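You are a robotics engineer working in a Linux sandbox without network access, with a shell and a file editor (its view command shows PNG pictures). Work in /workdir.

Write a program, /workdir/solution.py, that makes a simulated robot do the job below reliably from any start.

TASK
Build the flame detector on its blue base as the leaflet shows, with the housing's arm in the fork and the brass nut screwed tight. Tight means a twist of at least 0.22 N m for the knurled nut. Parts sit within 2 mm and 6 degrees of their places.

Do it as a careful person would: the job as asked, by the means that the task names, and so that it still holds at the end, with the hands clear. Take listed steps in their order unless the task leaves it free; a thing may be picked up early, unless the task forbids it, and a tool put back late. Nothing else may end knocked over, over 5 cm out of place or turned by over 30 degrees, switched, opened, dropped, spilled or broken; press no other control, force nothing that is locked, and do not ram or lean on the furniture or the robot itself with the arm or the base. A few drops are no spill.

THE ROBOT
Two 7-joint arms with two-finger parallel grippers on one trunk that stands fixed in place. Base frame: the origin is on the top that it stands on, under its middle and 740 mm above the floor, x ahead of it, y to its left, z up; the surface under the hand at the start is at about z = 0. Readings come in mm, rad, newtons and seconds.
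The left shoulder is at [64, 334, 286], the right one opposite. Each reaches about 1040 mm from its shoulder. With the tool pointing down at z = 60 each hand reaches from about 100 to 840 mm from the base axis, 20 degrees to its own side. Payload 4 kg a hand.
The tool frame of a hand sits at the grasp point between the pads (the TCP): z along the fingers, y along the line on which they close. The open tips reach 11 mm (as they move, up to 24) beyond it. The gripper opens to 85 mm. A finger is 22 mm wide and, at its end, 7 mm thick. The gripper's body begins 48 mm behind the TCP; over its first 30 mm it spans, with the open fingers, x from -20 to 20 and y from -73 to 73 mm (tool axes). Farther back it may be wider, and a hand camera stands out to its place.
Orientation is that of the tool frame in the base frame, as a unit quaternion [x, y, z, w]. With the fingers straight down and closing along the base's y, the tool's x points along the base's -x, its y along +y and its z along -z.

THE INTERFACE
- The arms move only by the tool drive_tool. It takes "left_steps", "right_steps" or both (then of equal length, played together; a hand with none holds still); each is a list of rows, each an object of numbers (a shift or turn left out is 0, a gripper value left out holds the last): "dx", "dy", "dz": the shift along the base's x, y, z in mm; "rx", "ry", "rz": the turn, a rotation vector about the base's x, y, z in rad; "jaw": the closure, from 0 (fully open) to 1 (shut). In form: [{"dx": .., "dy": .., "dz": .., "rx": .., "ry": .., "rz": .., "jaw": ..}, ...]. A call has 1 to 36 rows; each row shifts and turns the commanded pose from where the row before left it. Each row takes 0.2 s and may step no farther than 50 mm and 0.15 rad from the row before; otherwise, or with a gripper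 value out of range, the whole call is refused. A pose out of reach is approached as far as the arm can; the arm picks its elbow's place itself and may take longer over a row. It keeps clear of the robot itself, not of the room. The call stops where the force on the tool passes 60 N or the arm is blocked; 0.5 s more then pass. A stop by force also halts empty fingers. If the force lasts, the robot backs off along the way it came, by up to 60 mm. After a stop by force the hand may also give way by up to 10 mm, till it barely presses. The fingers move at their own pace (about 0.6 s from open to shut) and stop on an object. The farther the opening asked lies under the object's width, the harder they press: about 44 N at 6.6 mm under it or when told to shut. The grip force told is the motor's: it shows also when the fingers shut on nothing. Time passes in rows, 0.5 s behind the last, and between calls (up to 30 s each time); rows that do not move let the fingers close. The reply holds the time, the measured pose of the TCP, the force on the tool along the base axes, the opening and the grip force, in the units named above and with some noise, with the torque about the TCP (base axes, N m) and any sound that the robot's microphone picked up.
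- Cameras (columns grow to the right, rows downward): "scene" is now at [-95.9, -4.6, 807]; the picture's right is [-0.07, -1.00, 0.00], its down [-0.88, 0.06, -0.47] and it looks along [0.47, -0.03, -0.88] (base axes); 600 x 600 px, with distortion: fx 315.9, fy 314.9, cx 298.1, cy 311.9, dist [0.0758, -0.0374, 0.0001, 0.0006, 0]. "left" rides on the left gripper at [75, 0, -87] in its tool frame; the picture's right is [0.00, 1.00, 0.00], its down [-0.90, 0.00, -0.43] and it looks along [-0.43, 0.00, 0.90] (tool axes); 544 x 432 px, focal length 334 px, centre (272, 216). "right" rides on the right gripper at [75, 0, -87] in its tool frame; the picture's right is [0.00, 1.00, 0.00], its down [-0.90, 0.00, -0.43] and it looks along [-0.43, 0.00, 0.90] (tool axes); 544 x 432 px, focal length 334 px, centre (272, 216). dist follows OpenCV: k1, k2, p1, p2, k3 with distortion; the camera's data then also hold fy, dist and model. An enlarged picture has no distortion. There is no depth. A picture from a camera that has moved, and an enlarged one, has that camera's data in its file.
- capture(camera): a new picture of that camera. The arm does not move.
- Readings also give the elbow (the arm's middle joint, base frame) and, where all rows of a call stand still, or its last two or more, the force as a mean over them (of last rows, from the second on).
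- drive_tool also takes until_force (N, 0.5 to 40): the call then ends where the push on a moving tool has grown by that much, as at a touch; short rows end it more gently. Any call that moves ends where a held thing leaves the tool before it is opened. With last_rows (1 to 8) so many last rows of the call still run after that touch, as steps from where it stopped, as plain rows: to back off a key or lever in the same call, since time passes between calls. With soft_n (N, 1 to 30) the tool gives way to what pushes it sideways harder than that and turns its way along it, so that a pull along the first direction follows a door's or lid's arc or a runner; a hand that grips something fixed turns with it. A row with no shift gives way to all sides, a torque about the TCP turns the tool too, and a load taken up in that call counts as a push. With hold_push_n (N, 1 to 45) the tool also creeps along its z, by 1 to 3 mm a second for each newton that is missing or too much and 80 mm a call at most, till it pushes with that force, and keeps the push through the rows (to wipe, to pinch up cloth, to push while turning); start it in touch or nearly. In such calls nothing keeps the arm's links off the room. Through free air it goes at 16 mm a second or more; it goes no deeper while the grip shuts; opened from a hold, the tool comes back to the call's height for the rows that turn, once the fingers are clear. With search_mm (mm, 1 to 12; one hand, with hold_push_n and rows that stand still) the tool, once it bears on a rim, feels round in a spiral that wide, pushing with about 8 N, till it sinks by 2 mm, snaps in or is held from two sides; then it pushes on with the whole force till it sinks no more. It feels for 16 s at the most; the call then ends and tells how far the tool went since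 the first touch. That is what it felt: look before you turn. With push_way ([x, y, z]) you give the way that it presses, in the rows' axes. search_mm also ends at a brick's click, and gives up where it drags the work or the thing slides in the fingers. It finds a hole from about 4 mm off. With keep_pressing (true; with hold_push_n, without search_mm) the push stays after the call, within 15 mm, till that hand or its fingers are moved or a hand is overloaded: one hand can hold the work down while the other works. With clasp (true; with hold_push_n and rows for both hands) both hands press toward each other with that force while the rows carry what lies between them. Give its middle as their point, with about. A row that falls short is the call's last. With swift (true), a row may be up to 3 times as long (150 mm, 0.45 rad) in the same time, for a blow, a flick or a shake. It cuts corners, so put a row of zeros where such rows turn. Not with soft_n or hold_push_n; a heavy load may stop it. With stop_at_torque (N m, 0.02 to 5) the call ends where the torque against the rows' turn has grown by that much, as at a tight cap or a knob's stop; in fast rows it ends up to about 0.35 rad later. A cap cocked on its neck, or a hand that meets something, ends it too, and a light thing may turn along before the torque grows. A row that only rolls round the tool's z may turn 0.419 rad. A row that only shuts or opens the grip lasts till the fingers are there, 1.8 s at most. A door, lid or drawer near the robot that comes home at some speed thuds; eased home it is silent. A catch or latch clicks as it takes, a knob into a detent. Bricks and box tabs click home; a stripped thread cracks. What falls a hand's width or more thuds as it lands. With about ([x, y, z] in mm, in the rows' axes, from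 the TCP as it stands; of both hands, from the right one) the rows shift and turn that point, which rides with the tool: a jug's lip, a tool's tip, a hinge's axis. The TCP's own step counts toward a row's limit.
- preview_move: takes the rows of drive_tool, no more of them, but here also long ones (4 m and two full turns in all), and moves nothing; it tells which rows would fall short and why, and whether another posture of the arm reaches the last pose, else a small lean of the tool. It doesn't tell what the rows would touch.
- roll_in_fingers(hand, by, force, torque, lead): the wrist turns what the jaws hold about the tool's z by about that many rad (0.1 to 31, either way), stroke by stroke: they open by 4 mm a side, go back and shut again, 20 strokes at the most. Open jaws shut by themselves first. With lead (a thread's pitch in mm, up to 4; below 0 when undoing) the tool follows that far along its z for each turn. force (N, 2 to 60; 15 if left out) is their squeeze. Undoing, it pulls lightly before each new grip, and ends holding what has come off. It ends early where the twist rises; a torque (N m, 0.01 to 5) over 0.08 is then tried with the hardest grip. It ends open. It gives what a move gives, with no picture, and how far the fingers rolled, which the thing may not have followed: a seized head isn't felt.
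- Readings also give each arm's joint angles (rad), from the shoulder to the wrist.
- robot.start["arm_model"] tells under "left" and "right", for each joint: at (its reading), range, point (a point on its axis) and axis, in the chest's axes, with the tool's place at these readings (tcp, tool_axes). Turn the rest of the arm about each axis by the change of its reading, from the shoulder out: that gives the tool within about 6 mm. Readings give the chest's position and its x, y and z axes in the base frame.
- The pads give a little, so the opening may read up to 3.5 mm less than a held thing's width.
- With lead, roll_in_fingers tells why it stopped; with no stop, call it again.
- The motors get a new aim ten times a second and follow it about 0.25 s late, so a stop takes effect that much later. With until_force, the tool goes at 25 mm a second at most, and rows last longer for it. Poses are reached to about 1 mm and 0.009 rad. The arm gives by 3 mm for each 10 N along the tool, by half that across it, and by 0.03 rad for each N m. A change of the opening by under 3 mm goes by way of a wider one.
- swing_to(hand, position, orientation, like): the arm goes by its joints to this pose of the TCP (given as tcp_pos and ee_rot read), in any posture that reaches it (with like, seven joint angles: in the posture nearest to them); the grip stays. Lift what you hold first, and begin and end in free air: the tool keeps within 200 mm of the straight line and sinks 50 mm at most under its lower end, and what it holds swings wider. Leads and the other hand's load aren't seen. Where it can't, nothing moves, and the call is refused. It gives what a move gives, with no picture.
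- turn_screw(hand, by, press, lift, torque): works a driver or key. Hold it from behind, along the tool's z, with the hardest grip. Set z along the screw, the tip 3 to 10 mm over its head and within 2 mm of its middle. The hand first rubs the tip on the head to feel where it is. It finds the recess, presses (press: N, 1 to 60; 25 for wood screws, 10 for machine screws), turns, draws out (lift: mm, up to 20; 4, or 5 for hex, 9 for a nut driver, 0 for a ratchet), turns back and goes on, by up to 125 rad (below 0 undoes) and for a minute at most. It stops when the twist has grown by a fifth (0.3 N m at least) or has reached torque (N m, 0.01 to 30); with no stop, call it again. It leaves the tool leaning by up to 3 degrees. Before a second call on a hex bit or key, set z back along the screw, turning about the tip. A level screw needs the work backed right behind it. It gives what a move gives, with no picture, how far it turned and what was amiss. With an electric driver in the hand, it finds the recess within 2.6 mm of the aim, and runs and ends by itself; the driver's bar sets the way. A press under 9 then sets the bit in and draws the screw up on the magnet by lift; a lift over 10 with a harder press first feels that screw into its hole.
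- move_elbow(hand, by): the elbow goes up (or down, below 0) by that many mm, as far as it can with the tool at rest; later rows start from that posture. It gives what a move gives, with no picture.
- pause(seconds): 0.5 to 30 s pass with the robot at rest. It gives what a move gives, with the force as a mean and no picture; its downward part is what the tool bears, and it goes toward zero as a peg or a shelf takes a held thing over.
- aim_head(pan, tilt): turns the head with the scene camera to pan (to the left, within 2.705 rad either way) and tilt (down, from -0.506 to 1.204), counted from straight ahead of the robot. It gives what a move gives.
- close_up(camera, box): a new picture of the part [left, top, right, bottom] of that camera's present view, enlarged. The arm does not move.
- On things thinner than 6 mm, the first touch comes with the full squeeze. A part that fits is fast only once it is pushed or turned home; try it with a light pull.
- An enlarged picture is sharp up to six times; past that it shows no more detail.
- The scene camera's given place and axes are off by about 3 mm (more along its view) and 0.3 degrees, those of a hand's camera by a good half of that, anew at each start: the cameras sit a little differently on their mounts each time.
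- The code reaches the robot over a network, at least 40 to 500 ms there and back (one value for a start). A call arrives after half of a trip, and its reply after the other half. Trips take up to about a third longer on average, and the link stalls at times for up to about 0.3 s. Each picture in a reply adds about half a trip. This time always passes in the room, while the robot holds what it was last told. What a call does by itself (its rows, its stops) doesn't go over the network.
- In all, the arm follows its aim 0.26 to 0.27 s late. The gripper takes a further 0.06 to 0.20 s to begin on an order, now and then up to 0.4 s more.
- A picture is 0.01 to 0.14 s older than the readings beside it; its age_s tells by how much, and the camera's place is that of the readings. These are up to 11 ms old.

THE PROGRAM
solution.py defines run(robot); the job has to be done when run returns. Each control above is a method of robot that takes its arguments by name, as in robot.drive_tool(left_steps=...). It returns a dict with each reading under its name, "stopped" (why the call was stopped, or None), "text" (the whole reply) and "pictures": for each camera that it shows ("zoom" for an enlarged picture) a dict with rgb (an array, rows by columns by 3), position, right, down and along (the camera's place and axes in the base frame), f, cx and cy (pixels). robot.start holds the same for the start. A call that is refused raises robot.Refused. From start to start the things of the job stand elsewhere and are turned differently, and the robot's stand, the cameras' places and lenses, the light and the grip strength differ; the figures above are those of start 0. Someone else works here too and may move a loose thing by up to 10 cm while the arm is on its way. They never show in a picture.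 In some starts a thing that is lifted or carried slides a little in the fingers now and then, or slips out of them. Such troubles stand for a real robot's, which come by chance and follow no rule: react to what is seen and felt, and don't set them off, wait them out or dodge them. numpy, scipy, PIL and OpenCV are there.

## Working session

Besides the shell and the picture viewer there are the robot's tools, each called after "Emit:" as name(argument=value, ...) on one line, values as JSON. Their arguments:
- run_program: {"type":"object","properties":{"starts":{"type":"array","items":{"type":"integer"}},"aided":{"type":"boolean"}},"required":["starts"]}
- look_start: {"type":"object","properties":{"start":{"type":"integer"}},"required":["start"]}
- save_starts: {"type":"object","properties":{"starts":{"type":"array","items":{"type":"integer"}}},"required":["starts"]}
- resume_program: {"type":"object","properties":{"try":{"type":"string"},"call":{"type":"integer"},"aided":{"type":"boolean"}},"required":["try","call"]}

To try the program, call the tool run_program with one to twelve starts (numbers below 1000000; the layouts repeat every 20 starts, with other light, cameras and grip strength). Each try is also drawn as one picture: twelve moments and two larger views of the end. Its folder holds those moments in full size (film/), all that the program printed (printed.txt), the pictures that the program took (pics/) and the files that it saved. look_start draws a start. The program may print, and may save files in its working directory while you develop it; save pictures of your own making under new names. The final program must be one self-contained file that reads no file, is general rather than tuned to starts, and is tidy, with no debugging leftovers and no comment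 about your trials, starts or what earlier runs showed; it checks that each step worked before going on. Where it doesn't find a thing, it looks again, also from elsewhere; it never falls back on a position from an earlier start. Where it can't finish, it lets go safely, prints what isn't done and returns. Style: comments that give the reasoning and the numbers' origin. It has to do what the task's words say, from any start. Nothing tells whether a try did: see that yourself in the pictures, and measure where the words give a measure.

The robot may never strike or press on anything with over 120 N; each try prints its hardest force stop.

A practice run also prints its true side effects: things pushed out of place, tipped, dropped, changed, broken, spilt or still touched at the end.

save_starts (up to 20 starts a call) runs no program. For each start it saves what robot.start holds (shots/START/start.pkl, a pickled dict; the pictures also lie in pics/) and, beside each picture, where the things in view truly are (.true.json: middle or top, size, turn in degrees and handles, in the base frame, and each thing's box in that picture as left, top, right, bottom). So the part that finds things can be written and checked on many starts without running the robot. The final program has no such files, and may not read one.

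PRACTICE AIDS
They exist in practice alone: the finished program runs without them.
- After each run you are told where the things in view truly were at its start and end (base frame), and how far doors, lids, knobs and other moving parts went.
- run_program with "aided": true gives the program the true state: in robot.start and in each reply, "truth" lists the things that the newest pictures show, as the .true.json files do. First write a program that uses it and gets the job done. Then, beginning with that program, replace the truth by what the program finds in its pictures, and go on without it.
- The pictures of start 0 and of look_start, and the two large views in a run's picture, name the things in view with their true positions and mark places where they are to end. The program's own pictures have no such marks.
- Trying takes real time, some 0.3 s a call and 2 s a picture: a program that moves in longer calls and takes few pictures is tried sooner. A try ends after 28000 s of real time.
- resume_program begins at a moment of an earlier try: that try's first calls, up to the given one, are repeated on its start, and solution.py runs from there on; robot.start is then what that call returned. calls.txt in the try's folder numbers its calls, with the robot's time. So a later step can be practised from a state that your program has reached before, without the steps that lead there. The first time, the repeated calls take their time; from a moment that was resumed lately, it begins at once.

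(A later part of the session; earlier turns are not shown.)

```bash
cd /workdir && cat src/p4_vision.py src/p5_survey.py
```

```text
# ---------------------------------------------------------------- pictures

class View:
    """A picture with its pinhole camera; slack (mm) is how far the camera may be from where it is thought."""

    def __init__(self, rgb, camera, f, centre, slack):
        self.rgb, self.camera, self.f, self.centre, self.slack = rgb, camera, f, np.asarray(centre, float), slack
        self.size = np.array(rgb.shape[1::-1])

    @property
    def eye(self):
        return self.camera[:3, 3]

    def project(self, P):
        q = apply(inv(self.camera), P)
        return self.centre + self.f * q[..., :2] / q[..., 2:]

    def cast(self, pixel, z):
        """The point at height z that the pixel shows."""
        way = self.camera[:3, :3] @ np.r_[(pixel - self.centre) / self.f, 1]
        return self.eye + way * (z - self.eye[2]) / way[2]

    def scale(self, point):
        """Pixels per mm at the point."""
        return self.f / apply(inv(self.camera), point)[2]

    def shows(self, pixels):
        return ((pixels > 3) & (pixels < self.size - 3)).all(-1)

    def colours(self, P):
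        u, v = np.clip(self.project(P), 0, self.size - 1).astype(int).T
        return self.rgb[v, u].astype(float)

    def reduced(self, factor):
        if factor > .9:
            return self
        small = cv2.resize(self.rgb, None, fx=factor, fy=factor, interpolation=cv2.INTER_AREA)
        return View(small, self.camera, self.f * factor, self.centre * factor, self.slack)

    def cropped(self, point, half):
        """The square that reaches half (mm) to each side of the point."""
        low, high = (np.clip(self.project(point) + k * half * self.scale(point), 0, self.size).astype(int) for k in (-1, 1))
        return View(self.rgb[low[1]:high[1], low[0]:high[0]], self.camera, self.f, self.centre - low, self.slack)

    def trace(self, P, D):
        """Pixels of the edge points P, and the normals there of edges that run along D."""
        pixels = self.project(P)
        return pixels, unit(self.project(P + .05 * D) - pixels)[:, ::-1] * (1, -1)

    @cached_property
    def gradient(self):
        """Gradients of the log picture (alike in bright and dim light), and the size that grain gives them."""
        level = cv2.GaussianBlur(np.log(self.rgb.astype(np.float32) + 25), (0, 0), 1.)
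        gx, gy = (cv2.Sobel(level, cv2.CV_32F, a, 1 - a, ksize=3) / 8 for a in (1, 0))
        return gx, gy, max(.006, 2.5 * float(np.median(np.sqrt((gx[::3, ::3] ** 2 + gy[::3, ::3] ** 2).mean(2)))))

    def crossings(self, pixels, normals, reach):
        """The four clearest edges that cross each normal within reach: offsets and strengths (0 to 1)."""
        gx, gy, grain = self.gradient
        steps = np.arange(-np.ceil(reach) - 1, np.ceil(reach) + 2)
        tangents = normals[:, ::-1] * (-1, 1)
        probes = [(pixels[:, None] + normals[:, None] * steps[:, None] + tangents[:, None] * slide - .5).astype(np.float32)
                  for slide in (-1.5, 0, 1.5)]
        X, Y = (sum(cv2.remap(g, at, None, cv2.INTER_LINEAR) for at in probes) / 3 for g in (gx, gy))
        across, along = (np.sqrt(((X * v[:, :1, None] + Y * v[:, 1:, None]) ** 2).mean(2)) for v in (normals, tangents))
        a, b, c = across[:, :-2], across[:, 1:-1], across[:, 2:]
        clean = np.maximum(b - 1.5 * along[:, 1:-1], 0)  # an edge that runs another way does not count
        strength = np.where((b > a) & (b >= c), clean ** 2 / (clean ** 2 + grain ** 2), 0)
        offset = steps[1:-1] + np.clip(.5 * (a - c) / np.minimum(a - 2 * b + c, -1e-9), -.5, .5)
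        best = np.argsort(-strength, 1)[:, :4]
        return np.take_along_axis(offset, best, 1), np.take_along_axis(strength, best, 1)

    @cached_property
    def crests(self):
        """Thin edges: their strength (0 to 1) and the direction across them, for each pixel."""
        gx, gy, grain = self.gradient
        xx, yy, xy = (gx * gx).mean(2), (gy * gy).mean(2), (gx * gy).mean(2)
        power, direction = xx + yy, .5 * np.arctan2(2 * xy, xx - yy)
        v, u = np.indices(power.shape, np.float32)
        ahead, behind = (cv2.remap(power, u + k * np.cos(direction), v + k * np.sin(direction), cv2.INTER_LINEAR)
                         for k in (1, -1))
        return ((power >= ahead) & (power > behind)) * power ** 2 / (power ** 2 + (1.6 * grain) ** 4), direction

    @cached_property
    def field(self):
        """For 8 directions: how much nearer each pixel is to such an edge than the pixels round it."""
        strength, direction = self.crests
        maps = []
        for way in around(16)[:8]:
            near = cv2.dilate(strength * np.maximum(np.cos(2 * (direction - np.float32(way))), 0) ** 2, np.ones((3, 3)))
            near = cv2.GaussianBlur(near, (0, 0), 1.)
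            maps.append(near - .7 * cv2.blur(near, (15, 15)))
        return np.array(maps, np.float32)

    def search(self, guesses, radius, stride=2, level=True):
        """Slides each (pose, middle, edge points, directions) by up to radius mm: (score, pose), best first.

        They keep their height, or if not level their distance from the camera.
        """
        found, windows, r = [], None, 0
        for T, middle, P, D in guesses:
            centre = apply(T, middle)
            if windows is None:
                r = int(radius * self.scale(centre) / stride + 1) * stride
                windows = self.windows(r)[..., ::stride, ::stride]
            pixels, normals = self.trace(apply(T, P), D @ T[:3, :3].T)
            way = np.round(np.arctan2(normals[:, 1], normals[:, 0]) * 8 / np.pi).astype(int) % 8
            u, v = np.clip(pixels + r + 1, 0, self.size + 2 * r + 1).astype(int).T
            sums = windows[way, v, u].sum(0) - .12 * len(P)  # a point with no edge near counts against
            best = np.unravel_index(sums.argmax(), sums.shape)
            by = np.array(best[::-1]) * stride - r
            moved = (self.cast(self.project(centre) + by, centre[2]) - centre if level else
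                     self.camera[:3, :2] @ by / self.scale(centre))
            found.append((float(sums[best]), shift(*moved) @ T))
        return sorted(found, key=lambda f: -f[0])

    def windows(self, r):
        kept = self.__dict__.setdefault('padded', {})
        if r not in kept:
            kept[r] = np.pad(self.field, ((0, 0), (2 * r + 1,) * 2, (2 * r + 1,) * 2))
        return sliding_window_view(kept[r], (2 * r + 1,) * 2, (1, 2))


def view_of(picture, fix=np.eye(4), slack=.3):
    return View(picture['rgb'], camera_pose(picture) @ fix, picture['f'], (picture['cx'], picture['cy']), slack)


def plan_view(wide, tiles, px=2., xs=(-60, 860), ys=(-680, 680)):
    """Joins the head camera's pictures into one, as a camera at its place would take it looking straight down."""
    eye = np.array(wide['position'], float)
    camera = pose([[0, -1, 0], [-1, 0, 0], [0, 0, -1]], eye)
    size = int((ys[1] - ys[0]) * px), int((xs[1] - xs[0]) * px)
    ground = np.array([[0, -1 / px, xs[1] - .5 / px], [-1 / px, 0, ys[1] - .5 / px], [0, 0, 1]])  # pixel to x, y
    rays = np.stack([*np.indices(size[::-1])[::-1, 2::5, 2::5], np.ones((size[1] // 5, size[0] // 5))], -1).reshape(-1, 3)
    lens = np.array([[wide['f'], 0, wide['cx'] - .5], [0, wide.get('fy', wide['f']), wide['cy'] - .5], [0, 0, 1]])
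    source = cv2.projectPoints(rays @ (inv(camera_pose(wide))[:3, [0, 1, 3]] @ ground).T, np.zeros(3), np.zeros(3), lens,
                               np.array(wide.get('dist', np.zeros(5)), float))[0].astype(np.float32)
    rgb = cv2.remap(wide['rgb'], cv2.resize(source.reshape(size[1] // 5, -1, 2), size), None, cv2.INTER_CUBIC,
                    borderMode=cv2.BORDER_REPLICATE)
    blurry = rgb.copy()
    for tile in tiles:
        lens = np.array([[tile['f'], 0, tile['cx'] - .5], [0, tile['f'], tile['cy'] - .5], [0, 0, 1]])
        warp = lens @ inv(camera_pose(tile))[:3, [0, 1, 3]] @ ground
        flags = cv2.INTER_LINEAR | cv2.WARP_INVERSE_MAP
        sharp = cv2.warpPerspective(tile['rgb'], warp, size, flags=flags)
        inside = cv2.warpPerspective(np.full(tile['rgb'].shape[:2], 255, np.uint8), warp, size, flags=flags) == 255
        gain = np.median(blurry[inside][::50] / (sharp[inside][::50] + .01), 0)  # each tile has its own exposure
        rgb[inside] = np.clip(sharp[inside] * gain, 0, 255)
    return View(rgb, camera, px * eye[2], ((ys[1] - eye[1]) * px, (xs[1] - eye[0]) * px), 3.)


# ---------------------------------------------------------------- matching models to pictures

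FREE = (4, 4, 4, .15, .15, .15)  # how far a pose may be off: mm along and rad about x, y and z
LEVEL = (4, 4, .3, 1e-3, 1e-3, .15)  # for a thing that stands on a known surface

# Shares of its edges that a rightly placed model shows: usually, at least, and at least against a busy background.
SURE, SEEN, FAINT = .66, .5, .42


class Match:
    """A part at a pose, the share of its edges that the pictures show there, and the weight of that evidence."""

    def __init__(self, part, T, share=0., score=-99.):
        self.part, self.pose, self.share, self.score = part, T, share, score
        self.views = []  # the hand camera's views of it

    @property
    def middle(self):
        return apply(self.pose, self.part.middle)


def edge_gap(part):
    return float(np.clip(part.reach / 22, .8, 3))


def thinned(points, cell):
    """Indices of one point in each cell, so that edges that lie behind each other count once."""
    return np.unique(np.floor(points / cell) @ (1, 1e4), return_index=True)[1]


def rate(part, T, view, screens=(), blur=0., fresh=False):
    """Compares the part at T with the view. Edges earn what they match beyond chance, which clutter raises.

    With fresh, edges that the screens would show without the part are left out: the housing's mouth looks like a ring.
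    """
    P, D = outline(placed(part.solids, T), view.eye, edge_gap(part), screens)
    pixels, normals = view.trace(P, D)
    scale = view.scale(apply(T, part.middle))
    kept = thinned(pixels, .8 * edge_gap(part) * scale)
    if fresh and len(kept):
        kept = kept[cKDTree(view.project(outline(screens, view.eye, .6)[0])).query(pixels[kept])[0] > 1 + .4 * scale]
    inside = kept[view.shows(pixels[kept])]
    if len(inside) < 12:
        return Match(part, T)
    sigma = .6 + (.1 + blur) * scale
    offset, strength = view.crossings(pixels[inside], normals[inside], 5 * sigma)
    hit, left, right = ((strength * np.exp(-.5 * (offset / sigma - k) ** 2)).max(1) for k in (0, -3.5, 3.5))
    return Match(part, T, hit.sum() / max(len(hit), .8 * len(kept)), (hit - .35 * (left + right) - .2).sum() * edge_gap(part))


def fit(part, T, views, spread=FREE, screens=(), axes=np.eye(3), start=1.2, prior=None, mount=None):
    """Moves the part from T till its edges lie on those of the views; start is how far off they may be (mm).

    The pose is held near prior (else T) by spread, taken along axes. Each point is shared softly among the
    edges near it, ever more narrowly. If mount (a spread) is given, the views come from one camera whose
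    pose on its mount is fitted too, and the views are corrected by that.
    """
    prior = T if prior is None else prior
    pivot = pose(axes, apply(prior, part.middle))
    offset = inv(pivot) @ T @ inv(prior) @ pivot
    x = np.r_[offset[:3, 3], rotvec(offset), np.zeros(6 + 2 * len(views))]
    cameras, scales = [v.camera for v in views], [v.scale(pivot[:3, 3]) for v in views]
    slack = [v.slack * s if len(views) > 1 else 1e-3 for v, s in zip(views, scales)]
    # Neighbouring points share their errors, so about ten of them count as one reading.
    stiffness = 10 / np.r_[spread, mount or [1e-6] * 6, np.repeat(slack, 2)] ** 2
    for blur in start * np.array([1, .6, .35, .2, .1, 0]):
        rows = []
        for i, (view, scale) in enumerate(zip(views, scales)):
            P, D = outline(placed(part.solids, T), view.eye, edge_gap(part), screens)
            pixels, normals = view.trace(P, D)
            pixels += x[12 + 2 * i:14 + 2 * i]
            inside = view.shows(pixels)
            if scale < 0 or not inside.any():
                continue
            P, pixels, normals = P[inside], pixels[inside], normals[inside]
            q = apply(inv(view.camera), P)
            push = np.c_[normals, -(normals * q[:, :2]).sum(1) / q[:, 2]] * view.f / q[:, 2:]  # px per mm, camera axes
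            local = push @ view.camera[:3, :3].T @ axes
            J = np.zeros((len(P), len(x)))
            J[:, :3], J[:, 3:6] = local, np.cross((P - apply(T, part.middle)) @ axes, local)
            J[:, 6:9], J[:, 9:12] = -push, -np.cross(q, push)
            J[:, 12 + 2 * i:14 + 2 * i] = normals
            sigma = .6 + (.04 + blur) * scale
            rows.append((J / sigma, *(a / b for a, b in zip(view.crossings(pixels, normals, 3 * sigma + 1), (sigma, 1)))))
        if not rows:
            break
        J, offsets, strengths = (np.vstack(a) for a in zip(*rows))
        step = np.zeros(len(x))
        for _ in range(8):
            weights = strengths * np.exp(-.5 * (offsets - (J @ step)[:, None]) ** 2)
            weights /= weights.sum(1, keepdims=True) + .15  # the rest is the chance that no edge shows
            step = np.linalg.solve(J.T @ (J * weights.sum(1, keepdims=True)) + np.diag(stiffness),
                                   J.T @ (weights * offsets).sum(1) - stiffness * x)
        x += step
        T = pivot @ nudge(x[:6]) @ inv(pivot) @ prior
        for view, camera in zip(views, cameras) if mount else ():
            view.camera = camera @ nudge(x[6:12])
    last = views[-1]
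    last.centre += x[-2:]
    match = rate(part, T, last, screens)
    last.centre -= x[-2:]
    return match


def refit(part, T, views, spread=FREE, screens=(), axes=np.eye(3), leaps=(1.5, 1.5, 1.5, .07, .07, .07)):
    """Like fit, but if the match is not sure it also starts from poses that are a leap away from T."""
    best = fit(part, T, views, spread, screens, axes, 1.)
    pivot = pose(axes, apply(T, part.middle))
    for leap in np.vstack([np.zeros(6), np.diag(leaps), -np.diag(leaps)])[np.r_[True, np.tile(leaps, 2) > 0]]:
        if best.share > SURE:
            break
        other = fit(part, pivot @ nudge(leap) @ inv(pivot) @ T, views, spread, screens, axes, .5, T)
        best = max(best, other, key=lambda m: m.score)
    return best


@lru_cache(None)
def sketch(part, degrees):
    """The coarse model's edges, seen from that far off its axis."""
    R = turn((0, np.radians(degrees), 0))
    P, D = outline(placed(part.coarse, np.eye(4)), part.middle + 400 * R[:, 2], 1.5)
    kept = thinned(P @ R[:, :2], 1.3)
    return P[kept], D[kept]


def convincing(match):
    """Whether a match found by searching is real. One that is mostly hidden can have a high share by chance."""
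    return match.share > SEEN and match.score > .25 * len(sketch(match.part, 30)[0])


def attitudes(tilts):
    """Directions about 10 degrees apart, at these tilts (degrees) from upright."""
    return [np.array([np.sin(t) * np.cos(a), np.sin(t) * np.sin(a), np.cos(t)])
            for t in np.radians(tilts) for a in around(int(36 * abs(np.sin(t))) + 1)]


STANDING = attitudes([0])
ANYHOW = attitudes([0, 12, 24, 36, 48, 77, 90, 103, 166, 180])  # upright, leaning on an edge, lying, upside down


def resting(part, axis, point, floor, eye):
    """A guess for View.search: the part with that axis, resting at height floor on the line of sight to point."""
    sight = unit(eye - point)
    x = unit(sight - (sight @ axis) * axis + 1e-9)
    R = np.c_[x, np.cross(axis, x), axis]
    P, D = sketch(part, 5 * round(np.degrees(angle(axis, sight)) / 5))
    height = floor - ((part.plain.skin - part.middle) @ R[2]).min()
    middle = point + sight * (height - point[2]) / sight[2]
    return pose(R, middle - R @ part.middle), part.middle, P, D


def spun(part, T, view, screens=()):
    """T turned about the part's axis to where its details match best."""
    if not part.folds:
        return T
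    count = int(min(72, 5 * part.reach / part.folds))
    return max((rate(part, T @ spin(a / part.folds), view, screens, .7) for a in around(count)), key=lambda m: m.score).pose


def recognise(part, view, small, point, radius, floor, axes=ANYHOW, screens=(), tries=3):
    """The best match of the part within radius of point; small is the view at about 2 pixels per mm."""
    if part is RING:  # alike at both ends
        axes = [a for a in axes if a[2] > -.01]
    found = small.search([resting(part, a, point, floor, view.eye) for a in axes], radius)
    picked = [next(T for _, T in found if abs(T[2, 2] - axes[0][2]) < 1e-6)]  # the first attitude is the likeliest
    for _, T in found[:40]:
        if len(picked) < tries and all(angle(T[:3, 2], other[:3, 2]) > .15 or
                                       np.linalg.norm(apply(T, part.middle) - apply(other, part.middle)) > 3
                                       for other in picked):
            picked.append(T)
    best = Match(part, picked[0])
    for i, T in enumerate(picked):
        red, _, blue = view.colours(apply(T, part.plain.skin)).T
        if (np.mean(red > 1.5 * blue + 5) > .3) != (part is NUT):  # only the nut is mostly brass
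            continue
        match = fit(part.plain, T, [view], FREE, screens, start=.8)
        if part.plain is not part and match.share > .33:
            match = fit(part, spun(part, match.pose, view, screens), [view], FREE, screens, start=.6)
        if match.part is part and match.score > best.score + (2 if i else 0):
            best = match
        if best.share > SURE:
            break
    return best


def rest_level(match, views, screens):
    """If the part stands upright on the mat, a board or the plate, that fixes its height."""
    T = match.pose
    if match.part is RING and T[2, 2] < 0:
        T = match.pose = T @ OVER
    floor = min((0, BOARD_TOP, PLATE_TOP), key=lambda z: abs(z - T[2, 3]) + 2 * (z == PLATE_TOP))
    if tilt(T) > .07 or abs(T[2, 3] - floor) > 4:
        return match
    middle = views[-1].cast(views[-1].project(match.middle), floor + match.part.middle[2])
    upright = pose(swing(T[:3, 2], UP) @ T[:3, :3], middle - match.part.middle)
    level = fit(match.part, upright, views, LEVEL, screens, start=.5)
    return level if level.share > match.share - .07 else match


def spot_near(part, T, view, screens, radius, spread):
    """A part of the detector that stands within radius of T."""
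    P, D = outline(placed(part.solids, T), view.eye, edge_gap(part), screens)
    P, D, coarse = apply(inv(T), P), D @ T[:3, :3], part is BASE
    if len(P) < 12:
        return Match(part, T)
    small = view.reduced((1 if coarse else 2.5) / view.scale(apply(T, part.middle)))
    turns = np.linspace(-.1, .1, 9) if coarse else (0,)
    found = small.search([(T @ spin(a), P.mean(0), P, D) for a in turns], radius, 1)[0][1]
    return max((fit(part, S, [view], spread, screens, start=2.5 if coarse else 1) for S in (T, found)), key=lambda m: m.score)


def spot_held(part, T, view, tool, fingers):
    """The part near T in the fingers. They centre it along the tool's y, but it may slide or pivot between them."""
    axes, spread = tool[:3, :3], (1.5, .6, 1, .015, .08, .08)
    best = refit(part, T, [view], spread, fingers, axes, (1.5, .8, 2, 0, .07, .07 * bool(part.folds)))
    if best.share < SURE - .06:
        pivot, guesses = pose(axes, apply(T, part.middle)), []
        for pitch, slid in itertools.product(np.radians(np.arange(-63, 64, 7)), (-6, 0, 6, 12)):
            S = pivot @ pose(turn((0, pitch, 0)), (0, 0, slid)) @ inv(pivot) @ T
            P, D = outline(placed(part.coarse, S), view.eye, 1.5, fingers)
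            guesses.append((S, part.middle, apply(inv(S), P), D @ S[:3, :3]))
        for _, S in view.reduced(2 / view.scale(pivot[:3, 3])).search(guesses, 13, level=False)[:5]:
            S = spun(part, fit(part.plain, S, [view], (4, 1, 4, .04, .15, .1), fingers, axes, .8).pose, view, fingers)
            other = fit(part, S, [view], (3, 1, 3, .04, .1, .1), fingers, axes, .6)
            best = other if other.score > 1.1 * best.score + 2 else best
    return best


# ---------------------------------------------------------------- the survey of the table

TABLE = (-20, 620, -520, 520)  # the stretch in x and y that is searched for parts


def head_pictures(robot):
    """The head camera's view of the table, and twelve parts of it enlarged about six times."""
    robot.aim_head(pan=0, tilt=1.15)
    wide = robot.capture(camera='scene')['pictures']['scene']
    lens = np.array([[wide['f'], 0, wide['cx']], [0, wide.get('fy', wide['f']), wide['cy']], [0, 0, 1]])
    tiles = []
    for x, y in itertools.product((90, 290, 490), (-375, -125, 125, 375)):
        corners = apply(inv(camera_pose(wide)), [(x + a, y + b, 0) for a in (-105, 105) for b in (-130, 130)])
        pixels = cv2.projectPoints(corners, np.zeros(3), np.zeros(3), lens,
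                                   np.array(wide.get('dist', np.zeros(5)), float))[0][:, 0]
        box = np.clip(np.r_[pixels.min(0), pixels.max(0)], 0, np.tile(wide['rgb'].shape[1::-1], 2))
        tiles.append(robot.close_up(camera='scene', box=box.tolist())['pictures']['zoom'])
    return wide, tiles


def spot_large(part, plan, yaws, tries, allowed=lambda T: True):
    """The best match of a large thing that stands on the table, turned by one of the yaws."""
    P, D = outline(placed(part.coarse if part is LEAFLET else part.solids, np.eye(4)), np.array([0, -100, 2e3]), 6)
    guesses = [(shift(x, y) @ spin(yaw), P.mean(0), P, D)
               for x in range(100, 701, 100) for y in range(-500, 501, 100) for yaw in yaws]
    coarse, fine = plan
    matches, tried = [Match(part, np.eye(4))], []
    for _, T in coarse.search(guesses, 52, stride=1):
        if allowed(T) and all(np.linalg.norm(T[:2, 3] - S[:2, 3]) > 20 or abs(T[:3, 0] @ S[:3, 0]) < .98 for S in tried):
            tried.append(T)
            starts = [T, T @ spin(np.pi)] if part is BASE else [T]  # its plate looks alike both ways
            if part is LEAFLET:  # its panels look alike, but only the right place is pale all over
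                starts = [max((T @ shift(82 * k) for k in range(-4, 5)),
                              key=lambda S: coarse.colours(apply(S, part.skin)).min(1).mean())]
            matches += [fit(part, S, [fine], (8, 8, .1, 1e-4, 1e-4, .1), start=2.5) for S in starts]
        if len(tried) == tries:
            break
    return max(matches, key=lambda m: m.score)


def spot_fixtures(plan):
    """The base, and the leaflet, boxes and boards; these last face the robot, give or take 25 degrees."""
    views = plan.reduced(1 / 6), plan.reduced(.5)
    facing = np.radians(np.arange(-115, -64, 5))
    plate = np.array([(x, y, 10) for x in np.linspace(-60, 60, 7) for y in np.linspace(-45, 45, 6)])

    def blue(T):  # the plate shows at least a tenth more blue than green or red, whatever the light's cast
        red, green, blue = np.median(views[0].colours(apply(T, plate)), 0)
        return blue > 1.03 * max(red, green)

    def on_free_mat(T):
        red, green, blue = np.median(views[0].colours(apply(T, plate)), 0)
        return (green < .56 * (red + blue) and apply(inv(found[0].pose), T[:3, 3])[1] < -30 and
                all(np.linalg.norm(T[:2, 3] - m.pose[:2, 3]) > 110 for m in [base, *found[1:]]))

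    base = spot_large(BASE, views, around(72)[:36], 8, blue)
    found = [spot_large(part, views, facing, 3) for part in (LEAFLET, *BOXES)]
    for _ in range(2):
        found.append(spot_large(BOARD, views, facing, 4, on_free_mat))
    max(found[-2:], key=lambda b: rate(SOCKETS, b.pose, plan.cropped(b.middle, 130), blur=.8).score).part = SOCKET_BOARD
    return base, [m for m in found if m.share > .22]


def floor_at(point, fixtures):
    """The height of what lies under the point."""
    for thing in fixtures:
        if thing.part in (BOARD, SOCKET_BOARD, BASE):
            low, high = thing.part.solids[thing.part is BASE].box
            if (np.abs(apply(inv(thing.pose), point)[:2]) < high[:2]).all():
                return thing.pose[2, 3] + high[2]
    return 0.


def spot_blobs(plan, fixtures):
    """Places with edges that run all ways and that the fixtures do not explain, the clearest first."""
    view = plan.reduced(.5)
    strength, direction = view.crests
    x0, x1, y0, y1 = TABLE
    free = cv2.fillPoly(np.zeros(strength.shape, np.uint8),
                        [view.project([(x0, y0, 0), (x1, y0, 0), (x1, y1, 0), (x0, y1, 0)]).astype(np.int32)], 1)
    solids = placed(TRUNK, np.eye(4)) + [s for thing in fixtures for s in placed(thing.part.solids, thing.pose)]
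    for solid, T in solids:
        hull = cv2.convexHull(view.project(apply(T, solid.skin(25))).astype(np.int32))
        cv2.polylines(free, [hull], True, 0, 4)
        if not 7 < np.ptp(solid.box[:, 2]) < 13 or isinstance(solid, Round):  # only plates may carry parts
            cv2.fillConvexPoly(free, hull, 0)
    for pixel in view.project(outline(solids, view.eye, 2)[0]).astype(int):
        cv2.circle(free, pixel.tolist(), 2, 0, -1)
    ways = [cv2.GaussianBlur(strength * free * np.maximum(np.cos(2 * (direction - np.float32(way))), 0), (0, 0), 7)
            for way in around(8)[:4]]
    blob = np.min(ways, 0) + .3 * np.sort(ways, 0)[1]
    v, u = np.nonzero((blob == cv2.dilate(blob, np.ones((21, 21)))) & (blob > .006))
    return [view.cast(np.array([u[i], v[i]]) + .5, 12) for i in np.argsort(-blob[v, u])[:24]]


def spot_parts(plan, fixtures, parts):
    """Clear and doubtful matches of these parts, the best first. Where two overlap, the worse is doubtful."""
    matches, screens = [], placed(TRUNK, np.eye(4))
    for point in spot_blobs(plan, fixtures):
        view, floor = plan.cropped(point, 95), floor_at(point, fixtures)
        for axes in STANDING, ANYHOW:
            if not any(m.share > .58 and covers(m, plan, [point]) for m in matches):
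                matches += [recognise(part, view, view, point, 12 + part.reach / 3, floor, axes, screens, 3)
                            for part in parts]
    clear, doubtful = [], []
    for match in sorted((m for m in matches if m.score > 10), key=lambda m: -m.score * m.share):
        skin = apply(match.pose, match.part.plain.skin[::7])
        (doubtful if match.share < .45 or any(covers(other, plan, skin) for other in clear) else clear).append(match)
    return clear, doubtful


def covers(match, view, points):
    """Whether the match's outline in the view holds a good share of the points."""
    hull = cv2.convexHull(view.project(apply(match.pose, match.part.skin)).astype(np.float32))
    return np.mean([cv2.pointPolygonTest(hull, p.tolist(), True) > -4 for p in view.project(points)]) > .45
```

```bash
cd /workdir && cat src/p6_plan.py; sed -n 1,200p src/p7_job.py
```

```text
# ---------------------------------------------------------------- choosing grips and ways

BACK = 65.  # from this far back along the tool, the camera sees a part clear of the fingers
HOVER = 38.  # with its load this far over the detector, the camera sees the detector's top past it
SPARE = 9.  # the fingers open this much wider than the part
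NEED = np.array([.6, 1.5, 3] * 2 + [5] * 7)  # least gap for each of hand_boxes; the pads' corners are really round


@lru_cache(None)
def grips(part):
    """Poses of the tool on the part, with a cost that grows as they slant or leave the middle of the pads."""
    width, height, depth = HOLDS[part]
    found = []
    for pitch, across, inset, higher in itertools.product(
            np.radians([0, 10, 20, 32, 45, 57, 90, 123, 135, 180]), (0, 4, -4, 7, -7), {depth, min(depth, 3.5)},
            (0, 1.4 if part in (RING, NUT) else 3)):  # those two are short
        for sign in (1, -1) if 0 < pitch < 3 else (1,):
            G = (shift(z=height + higher) @ DOWN @ pose(turn((0, sign * pitch, 0))) @
                 shift(-across, 0, inset - tip_reach(width)))
            found.append((4 * pitch + (pitch > 0) + .25 * abs(across) + (inset < depth) + (higher > 0), G))
    for across, inset, sign in itertools.product((0, 5, -5, 8, -8), (3.5, 2), (1, -1)):  # by its ends, only to move it
        G = shift(*part.middle) @ pose(turn((0, np.pi / 2, 0))) @ spin(sign * np.pi / 2)
        found.append((12 + .25 * abs(across) - inset / 2, G @ shift(-across, 0, inset - tip_reach(part.height))))
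    return sorted(found, key=lambda f: f[0])


def by_ends(grip):
    return abs(grip[2, 1]) > .7


def span(part, grip):
    """The part's width between the fingers, and the point of its axis that they centre."""
    return (part.height, part.middle) if by_ends(grip) else (HOLDS[part][0], HOLDS[part][1] * UP)


def righted(load):
    """A ring is alike at both ends, so whichever end is nearer to the hand counts as its top."""
    return Match(RING, load.pose @ OVER) if load.part is RING and load.pose[2, 2] > 0 else load


def with_load(hand, opening=None):
    """hand_boxes, and a box round what the hand holds."""
    boxes = hand_boxes(hand.opening if opening is None else opening)
    if not hand.load:
        return boxes
    skin = apply(hand.load.pose, hand.load.part.skin)
    return np.array([*boxes, (skin.min(0), skin.max(0))])


def nearby(cloud, point):
    return cloud[np.linalg.norm(cloud[:, :2] - point[:2], axis=1) < 120 + 1.5 * cloud[:, 2]]


def strain(hand, T):
    """A cost for how near the arm is to its limits at T, or None if it cannot be there."""
    q = hand.posture(T) if -T[2, 2] > .45 else None  # a flatter tool would bring the forearm down to the table
    if q is None:
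        return None
    margin = np.minimum(q - hand.limits[:, 0], hand.limits[:, 1] - q)
    return float((np.maximum(0, 1 - margin / (.6, .6, .6, .25, .6, .4, 1.1)) ** 2).sum() * 3 + 4 * max(0, .75 - q[3]))


def access(hand, T, opening, cloud):
    """The cost of bringing the tool to T along its z with that opening, or None if it would touch something."""
    boxes = hand_boxes(opening)
    if (clearance(T, boxes, cloud) < NEED).any():
        return None
    costs = [strain(hand, T), strain(hand, T @ shift(z=-BACK))]
    if None in costs or any((clearance(T @ shift(z=-d), boxes, cloud) < NEED).any() for d in (12, 35, BACK)):
        return None
    tips = apply(T, (0, 0, tip_reach(opening)))[2]
    room = clearance(shift(z=50) @ T, boxes, cloud[cloud[:, 2] > tips - .5] + 50 * UP)  # beside the hand, not under it
    return max(costs) + 4 * float((np.maximum(0, 1 - room / (3 * NEED + 6)) ** 2).max())


def spins(part, T):
    """Turns about the part's axis at which it may be gripped; on a leaning part, two close level."""
    if part is JET and tilt(T) < .8:
        return [a + b for a in around(6) + np.pi / 6 for b in (0, .2, -.2)]  # on the flats of its hexagon
    return around(24) + heading(T[2, :2])


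def landings(hand, part, G, seats, slack, cloud):
    """The seats that the part, gripped at G, can be taken to: (cost, seat, how far over it the fingers must stop)."""
    opening = HOLDS[part][0] + SPARE
    boxes, need = np.vstack([hand_boxes(opening), hand_boxes(opening - SPARE)[[0, 3]]]), np.r_[NEED, 0, 0]  # pads open and shut
    for seat in seats if -G[2, 2] > .45 else ():
        def clear(short):
            return (clearance(shift(z=short) @ seat @ G, boxes, cloud) >= need).all()
        if clear(slack):
            short = 0 if clear(0) else slack - next(s for s in np.arange(0, slack + 1, .5) if not clear(slack - s - .5))
            cost = access(hand, shift(z=short) @ seat @ G, opening, cloud)
            if cost is not None:
                yield cost + .2 * short, seat, short


def choose_grip(hands, thing, cloud, onward, tried):
    """The cheapest (hand, grip) for the thing, or None.

    hands maps each hand to its cost, and onward(hand, grip) is the cost of what follows. Each (hand, pose) in tried
    makes poses like it dearer, so that a grip that failed is not repeated.
    """
    part, best, least = thing.part, None, np.inf
    cloud = nearby(cloud, thing.middle)
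    for base_cost, G in grips(part):
        if base_cost + min(hands.values()) >= least:
            break
        later, width = {}, span(part, G)[0]
        shut = hand_boxes(width + 2.5)
        for a, (hand, cost) in itertools.product(spins(part, thing.pose), hands.items()):
            grip = spin(a) @ G
            T = thing.pose @ grip
            cost += base_cost + .15 * abs(wrap(heading(T[:3, 0]) - heading(hand.pose[:3, 0]))) * (not hand.parked)
            cost += sum(3 + 3 * (h is hand) for h, S in tried
                        if np.linalg.norm(S[:3, 3] - T[:3, 3]) < 20 and abs(S[:3, 1] @ T[:3, 1]) > .93)
            if cost >= least or -T[2, 2] < .45 or lowest(T, shut).min() < 0:
                continue
            if clearance(shift(z=500) @ grip, shut, part.skin + 500 * UP).min() < .2:  # a flange or the arm is in the way
                continue
            here = access(hand, T, width + SPARE, cloud)
            if here is None or cost + here >= least:
                continue
            key = hand, round(float(a % (2 * np.pi / part.folds)), 2) if part.folds else 0
            if key not in later:
                later[key] = onward(hand, grip)
            if cost + here + later[key] < least:
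                best, least = (hand, grip), cost + here + later[key]
    return best


def effort(hand, point):
    """A cost of using this hand there: the arms work best 290 to 560 mm from their feet."""
    distance = np.linalg.norm(point[:2] - hand.points[0, :2])
    return max(0, 290 - distance) / 30 + max(0, distance - 560) / 70 + distance / 1e3


def free_spots(hand, cloud):
    """Some places on the mat, well apart, with room all round and in easy reach; each with a cost."""
    low, spots = cKDTree(cloud[cloud[:, 2] < 130, :2]), []
    grid = np.array(list(itertools.product(range(140, 461, 20), range(-320, 321, 20))), float)
    room = low.query(grid)[0]
    costs = np.maximum(0, 80 - room) / 10 + [effort(hand, p) + np.linalg.norm(p - hand.pose[:2, 3]) / 400 for p in grid]
    for i in np.argsort(costs):
        if room[i] > 30 and all(np.linalg.norm(grid[i] - p) > 65 for _, p in spots):
            spots.append((costs[i], grid[i]))
    return spots[:14]


def leans(load):
    """Tool poses that rest the load at the origin, the best first: (cost, pose, whether it will stand upright)."""
    part, axis, found = load.part, load.pose[:3, 2], []
    boxes = hand_boxes(span(part, inv(load.pose))[0] + SPARE)
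    tipping = np.arctan2(part.skin[part.skin[:, 2] < 1, 0].max(), part.height / 2)
    for pitch in {*wrap(np.arctan2(axis[0], -axis[2]) + around(4)), *np.radians([-57, -40, -20, 0, 20, 40, 57])}:
        T = DOWN @ pose(turn((pitch, 0, 0) if by_ends(inv(load.pose)) else (0, pitch, 0)))
        lean, foot = tilt(T @ load.pose), apply(T @ load.pose, part.skin)[:, 2].min()
        fall = max(0, (NEED + .2 + foot - lowest(T, boxes)).max())
        if fall < 8 and abs(pitch) < 1.1:
            lean = min(lean, np.pi - lean) if part is RING else lean
            stands = lean < max(.6 * tipping, tipping - .25)
            found.append((fall + (5 * lean if stands else 20 + 10 * abs(lean - np.pi / 2)),
                          shift(*-apply(T @ load.pose, part.middle)[:2], fall - foot) @ T, stands))
    return sorted(found, key=lambda f: f[0])


def choose_rest(hand, hands, cloud):
    """A tool pose that puts the load on the mat: upright, or else lying so that a slanted grip can stand it up."""
    best, least, opening = None, np.inf, hand.opening + SPARE + 1
    for (lean_cost, T, stands), (spot_cost, spot) in itertools.product(leans(hand.load), free_spots(hand, cloud)):
        near = nearby(cloud, spot)
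        for a in around(12):
            goal = shift(*spot) @ spin(a) @ T
            cost = lean_cost + spot_cost + .05 * abs(wrap(heading(goal[:3, 0]) - heading(hand.pose[:3, 0])))
            if cost < least and not stands:
                top = unit((goal @ hand.load.pose)[:3, 2] * (1, 1, 0))
                z, x = unit(-top - UP), unit(UP - top)  # from over the part's top end, with the camera uppermost
                again = pose(np.c_[x, np.cross(z, x), z], np.r_[spot, 30] + 25 * top)
                cost += min((c for h in hands if (c := access(h, again, opening, near)) is not None), default=15)
            if cost < least and (here := access(hand, goal, opening, near)) is not None and cost + here < least:
                best, least = goal, cost + here
    return best


def choose_shove(hands, thing, cloud):
    """(hand, start, end) of a stroke with shut fingers that pushes the thing to where there is more room."""
    skin, cloud = apply(thing.pose, thing.part.skin), nearby(cloud, thing.middle)
    floor, roof = skin[:, 2].min(), skin[:, 2].max()
    others = cKDTree(cloud[(cloud[:, 2] > floor + 1.5) & (cloud[:, 2] < 200), :2])
    strokes = []
    for a, height in itertools.product(around(16), np.arange(floor + 2, min(roof - 2.5, floor + 20), 2.5)):
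        way = spin(a)[:3, 0]
        rooms = [others.query((skin + d * way)[:, :2])[0] for d in (0, 5, 15, 30)]
        if min(r.min() for r in rooms[1:]) >= min(rooms[0].min(), 3) and rooms[-1].mean() > rooms[0].mean() + 4:
            behind = ((skin[skin[:, 2] > height] - thing.middle) @ way).min() - 15
            tips = (thing.middle + behind * way) * (1, 1, 0) + (height + tip_reach(0)) * UP
            strokes += [(rooms[-1].mean() - .3 * height, shift(*tips) @ spin(a + b) @ DOWN, way) for b in around(4)]
    for _, T, way in sorted(strokes, key=lambda s: -s[0]):
        for hand in sorted(hands, key=hands.get):
            if all(access(hand, shift(*d * way) @ T, 0, cloud) is not None for d in (0, 18, 35)):
                return hand, T, shift(*35 * way) @ T
    return None


# ---------------------------------------------------------------- the job

TRIES = len(STEPS) + 30  # a part that lies badly, is moved or slips out takes two or three more


class Job:
    """What is known of the table, and the steps that change it."""

    def __init__(self, robot):
        self.robot, self.state = robot, dict(robot.start)
        self.hands = [Hand(robot, name, self.state) for name in ('left', 'right')]
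        self.base, self.fixtures = None, []
        self.built = []  # the parts in place, with their poses in the base's frame
        self.loose, self.doubtful = [], []  # the other parts, and matches that may be they
        self.bias = None  # how far the head camera is off, once a hand camera has shown that
        self.strayed = False  # whether the next part may have been left on the base
        self.tried = []  # hands and poses with which the next part was gone for
        self.missed = None  # where the next part was last looked for in vain

    # -- what is where

    def stack(self):
        return [self.base, *(Match(m.part, self.base.pose @ m.pose) for m in self.built)] if self.base else []

    def top(self):
        return max(m.pose[2, 3] + m.part.height for m in self.stack())

    def solids(self, but=None):
        """What may hide things from a hand camera."""
        things = [(m.part.solids, m.pose) for m in self.stack() if m.part is not but] + [(TRUNK[:3], np.eye(4))]
        return [s for thing in things for s in placed(*thing)]

    def cloud(self, but=None):
        """Points on everything that the hands must not touch."""
        things = [*self.fixtures, *self.stack(), *(m for m in self.loose if m is not but)]
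        points = [BODY, *(apply(m.pose, m.part.skin) for m in things)]
        points += [apply(m.pose, TISSUE) for m in things if m.part in BOXES]
        points += [CABINET + m.pose[:3, 3] for m in things if m.part is BOXES[0]]
        points = np.vstack(points)
        return points[points[:, 2] > 1]

    def needed(self):
        return [step.part for step in STEPS[len(self.built):]]

    def survey(self):
        """Takes both arms out of the head camera's sight and finds everything that is not yet built in."""
        for hand in sorted(self.hands, key=lambda h: -h.side * h.pose[1, 3]):
            self.park(hand)
        plan = plan_view(*head_pictures(self.robot))
        if self.bias is not None:
            plan.camera = shift(*self.bias) @ plan.camera
        base, others = spot_fixtures(plan)
        if base.share < .3:
            raise Trouble('the blue base is not in sight')
        self.base, self.fixtures = base, others
        clear, self.doubtful = spot_parts(plan, [*self.stack(), *self.fixtures], list(dict.fromkeys(self.needed())))
        self.loose = []
        for match in clear:
            spare = sum(m.part is match.part for m in self.loose) >= self.needed().count(match.part)
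            (self.doubtful if spare or self.on_socket(match) else self.loose).append(match)
        self.doubtful.sort(key=lambda m: -m.score)

    def on_socket(self, match):
        """Whether the match is really one of the board's sockets, which look like rings."""
        rims = [apply(m.pose @ s.at, (0, 0, 18)) for m in self.fixtures if m.part is SOCKET_BOARD for s in SOCKETS.solids]
        near = 5 if match.views else 9
        return match.part is RING and any(np.linalg.norm((rim - match.middle)[:2]) < near for rim in rims)

    def follow_base(self, T):
        """Takes a hand camera's pose of the base. The first of these also shows the head camera's error."""
        if self.bias is None:
            self.bias = (T - self.base.pose)[:2, 3]
            for match in (*self.fixtures, *self.loose, *self.doubtful):
                match.pose = shift(*self.bias) @ match.pose
        self.base.pose = T

    # -- getting about

    def route(self, hand, goal, opening=None):
        """The lowest path to goal that clears everything and that the arm can follow, or None."""
        start = hand.aim = hand.pose
        roll, cloud = hand.roll_to(goal), self.cloud()
        boxes = with_load(hand, max(hand.opening, opening or 0))
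        at_ends = np.minimum(clearance(start, boxes, cloud), clearance(goal, boxes, cloud)) - 1.5

        def raised(T, height):  # it passes over the detector even if someone has moved that by 100 mm
            roof = self.top() + 8 - max(0, np.linalg.norm((T - self.base.pose)[:2, 3]) - 170) / 2
            return shift(z=max(0, max(height, roof) - lowest(T, boxes).min())) @ T

        hubs = [(x, y) for x in (260, 180) for y in ((start[1, 3] + goal[1, 3]) / 2, 0)] + [(380, start[1, 3])]
        # In a tight place it leaves and arrives along the tool, with less of a gap. A height of 66 clears any loose part.
        for (gap, back), hub, height in itertools.product(((14, 0), (5, 40)), [None, *hubs], (66, 100, 135, 180, 270)):
            out, over = start @ shift(z=-back), goal @ shift(z=-back)
            first, last, need = raised(out, height), raised(over, height), np.minimum(gap, at_ends)
            between = hand.path(last, 30, first, roll)
            if hub:
                share = 1 - np.abs(np.linspace(-1, 1, len(between) + 1))[1:]
                bend = np.r_[hub - (first[:2, 3] + last[:2, 3]) / 2, 0]
                between = [shift(*bend * s) @ T for s, T in zip(share, between)]
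            path = [start]
            for T in [out, first, *(raised(T, height) for T in between), over, goal]:
                path += hand.path(T, 35, path[-1]) if np.abs(T - path[-1]).max() > 1e-6 else []
            if all((clearance(T, boxes, cloud) >= need).all() for T in path[:0:-1]) and hand.can_follow(path[1:]):
                return path[1:]
        return None

    def park(self, hand):
        """High up and out to its side, the hand hides nothing and leaves room for the other."""
        if hand.parked:
            return
        here = hand.pose
        goals = [shift(300, 400 * hand.side, 300) @ spin(np.pi) @ DOWN]
        goals += [pose(here[:3, :3], (x, here[1, 3], 340)) for x in (np.clip(here[0, 3], 200, 380), 300)]
        if not self.base:  # at the start the hands are high above the table already
            hand.go(hand.path(shift(-40, 0, 380 - here[2, 3]) @ here))
        elif (path := next((p for goal in goals if (p := self.route(hand, goal)) is not None), None)) is not None:
            hand.go(path)
        else:
            raise Trouble(f'the {hand.name} hand has no clear way up')
        hand.swing_to(shift(300, 480 * hand.side, 360) @ spin(np.pi) @ DOWN)
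        hand.parked = True

    def travel(self, hand, goal, opening=None):
        """Parks the other hand and takes this one to goal, if need be by way of its own park, which unwinds the arm."""
        for other in self.hands:
            if other is not hand:
                self.park(other)
        if (path := self.route(hand, goal, opening)) is None and not hand.parked:
            self.park(hand)
            path = self.route(hand, goal, opening)
        if path is None:
            raise Trouble(f'the {hand.name} hand has no clear way')
        hand.parked = False
        hand.go(path, opening)
        hand.settle(goal, 3, 3)

    def vantages(self, hand, point, distance):
        """Free poses that have the point that far down the tool's axis, the easiest with an open view first."""
        found, cloud = [], nearby(self.cloud(), point)
        rim = np.array([point + 14 * spin(a)[:3, 0] for a in around(8)])
        for pitch, back in itertools.product((0, .25, -.25), (distance, distance + 45)):
            for a in around(16):
                T = shift(*point) @ spin(a) @ DOWN @ pose(turn((0, pitch, 0))) @ shift(z=-back)
                cost = strain(hand, T)
                if cost is not None and clearance(T, hand_boxes(70), cloud).min() > 12:
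                    cost += .2 * abs(wrap(heading(T[:3, 0]) - heading(hand.pose[:3, 0])))
                    found.append((cost - 4 * unhidden(rim, (T @ hand.mount)[:3, 3], self.solids()).mean(), T))
            if len(found) > 4:
                break
        return [T for _, T in sorted(found, key=lambda f: f[0])]

    def easiest(self, hand, poses):
        """Of poses that serve alike, the one that strains the arm least and is nearest."""
        costs = [(cost + .3 * abs(hand.roll_to(T)), T) for T in poses
                 if (cost := access(hand, shift(z=25) @ T, 50, nearby(self.cloud(), T[:3, 3]))) is not None]
        if not costs:
            raise Trouble(f'the {hand.name} hand cannot get over the detector')
        return min(costs, key=lambda c: c[0])[1]

    def costs(self, point):
        """What it costs to use each hand there; changing hands costs a little."""
        return {hand: effort(hand, point) + .5 * hand.parked + .5 * (hand.fix is None) for hand in self.hands}

    def visit(self, point, distance):
        """Brings a hand with a calibrated camera over the point and gives that hand, or None if neither gets there."""
        costs = self.costs(point)
        for hand in sorted(costs, key=costs.get):
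            if choices := self.vantages(hand, point, distance):
                if hand.fix is None:
                    self.calibrate(hand)
                    choices = self.vantages(hand, point, distance) or choices
                self.travel(hand, choices[0], opening=70)
                return hand
        return None

    # -- measuring

    def calibrate(self, hand):
        """Views of the base with the wrist turned far apart tell the camera's error from the base's place."""
        views, places, headings = [], [], []
        for _ in range(3):
            choices = self.vantages(hand, apply(self.base.pose, (0, 0, 40)), 125)
            if not choices:
                raise Trouble('the base cannot be looked at')
            self.travel(hand, max(choices[:10], key=lambda T: min([abs(wrap(heading(T[:3, 0]) - h)) for h in headings],
                                                                  default=0)), opening=70)
            headings.append(heading(hand.pose[:3, 0]))
            views.append(hand.look(apply(self.base.pose, (0, 0, 25)), 88))
            match = spot_near(BASE, self.base.pose, views[-1], self.solids(BASE) + hand.fingers(), 20,
                              (4, 4, 4, .005, .005, .15))  # its height is left free till the camera is known
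            if match.share < .4:
                raise Trouble('the base is not where it was seen')
            places.append(match.pose[:3, 3])
        T = shift(*np.mean(places, 0)[:2]) @ spin(heading(match.pose[:3, 0]))
        given = views[0].camera
        # The cameras are off by about 2 mm and 0.2 degrees, and by more along their view.
        match = fit(BASE, T, views, LEVEL, self.solids(BASE), start=2.5, mount=(2, 2, 3.5, .004, .004, .004))
        if match.share < .4:
```

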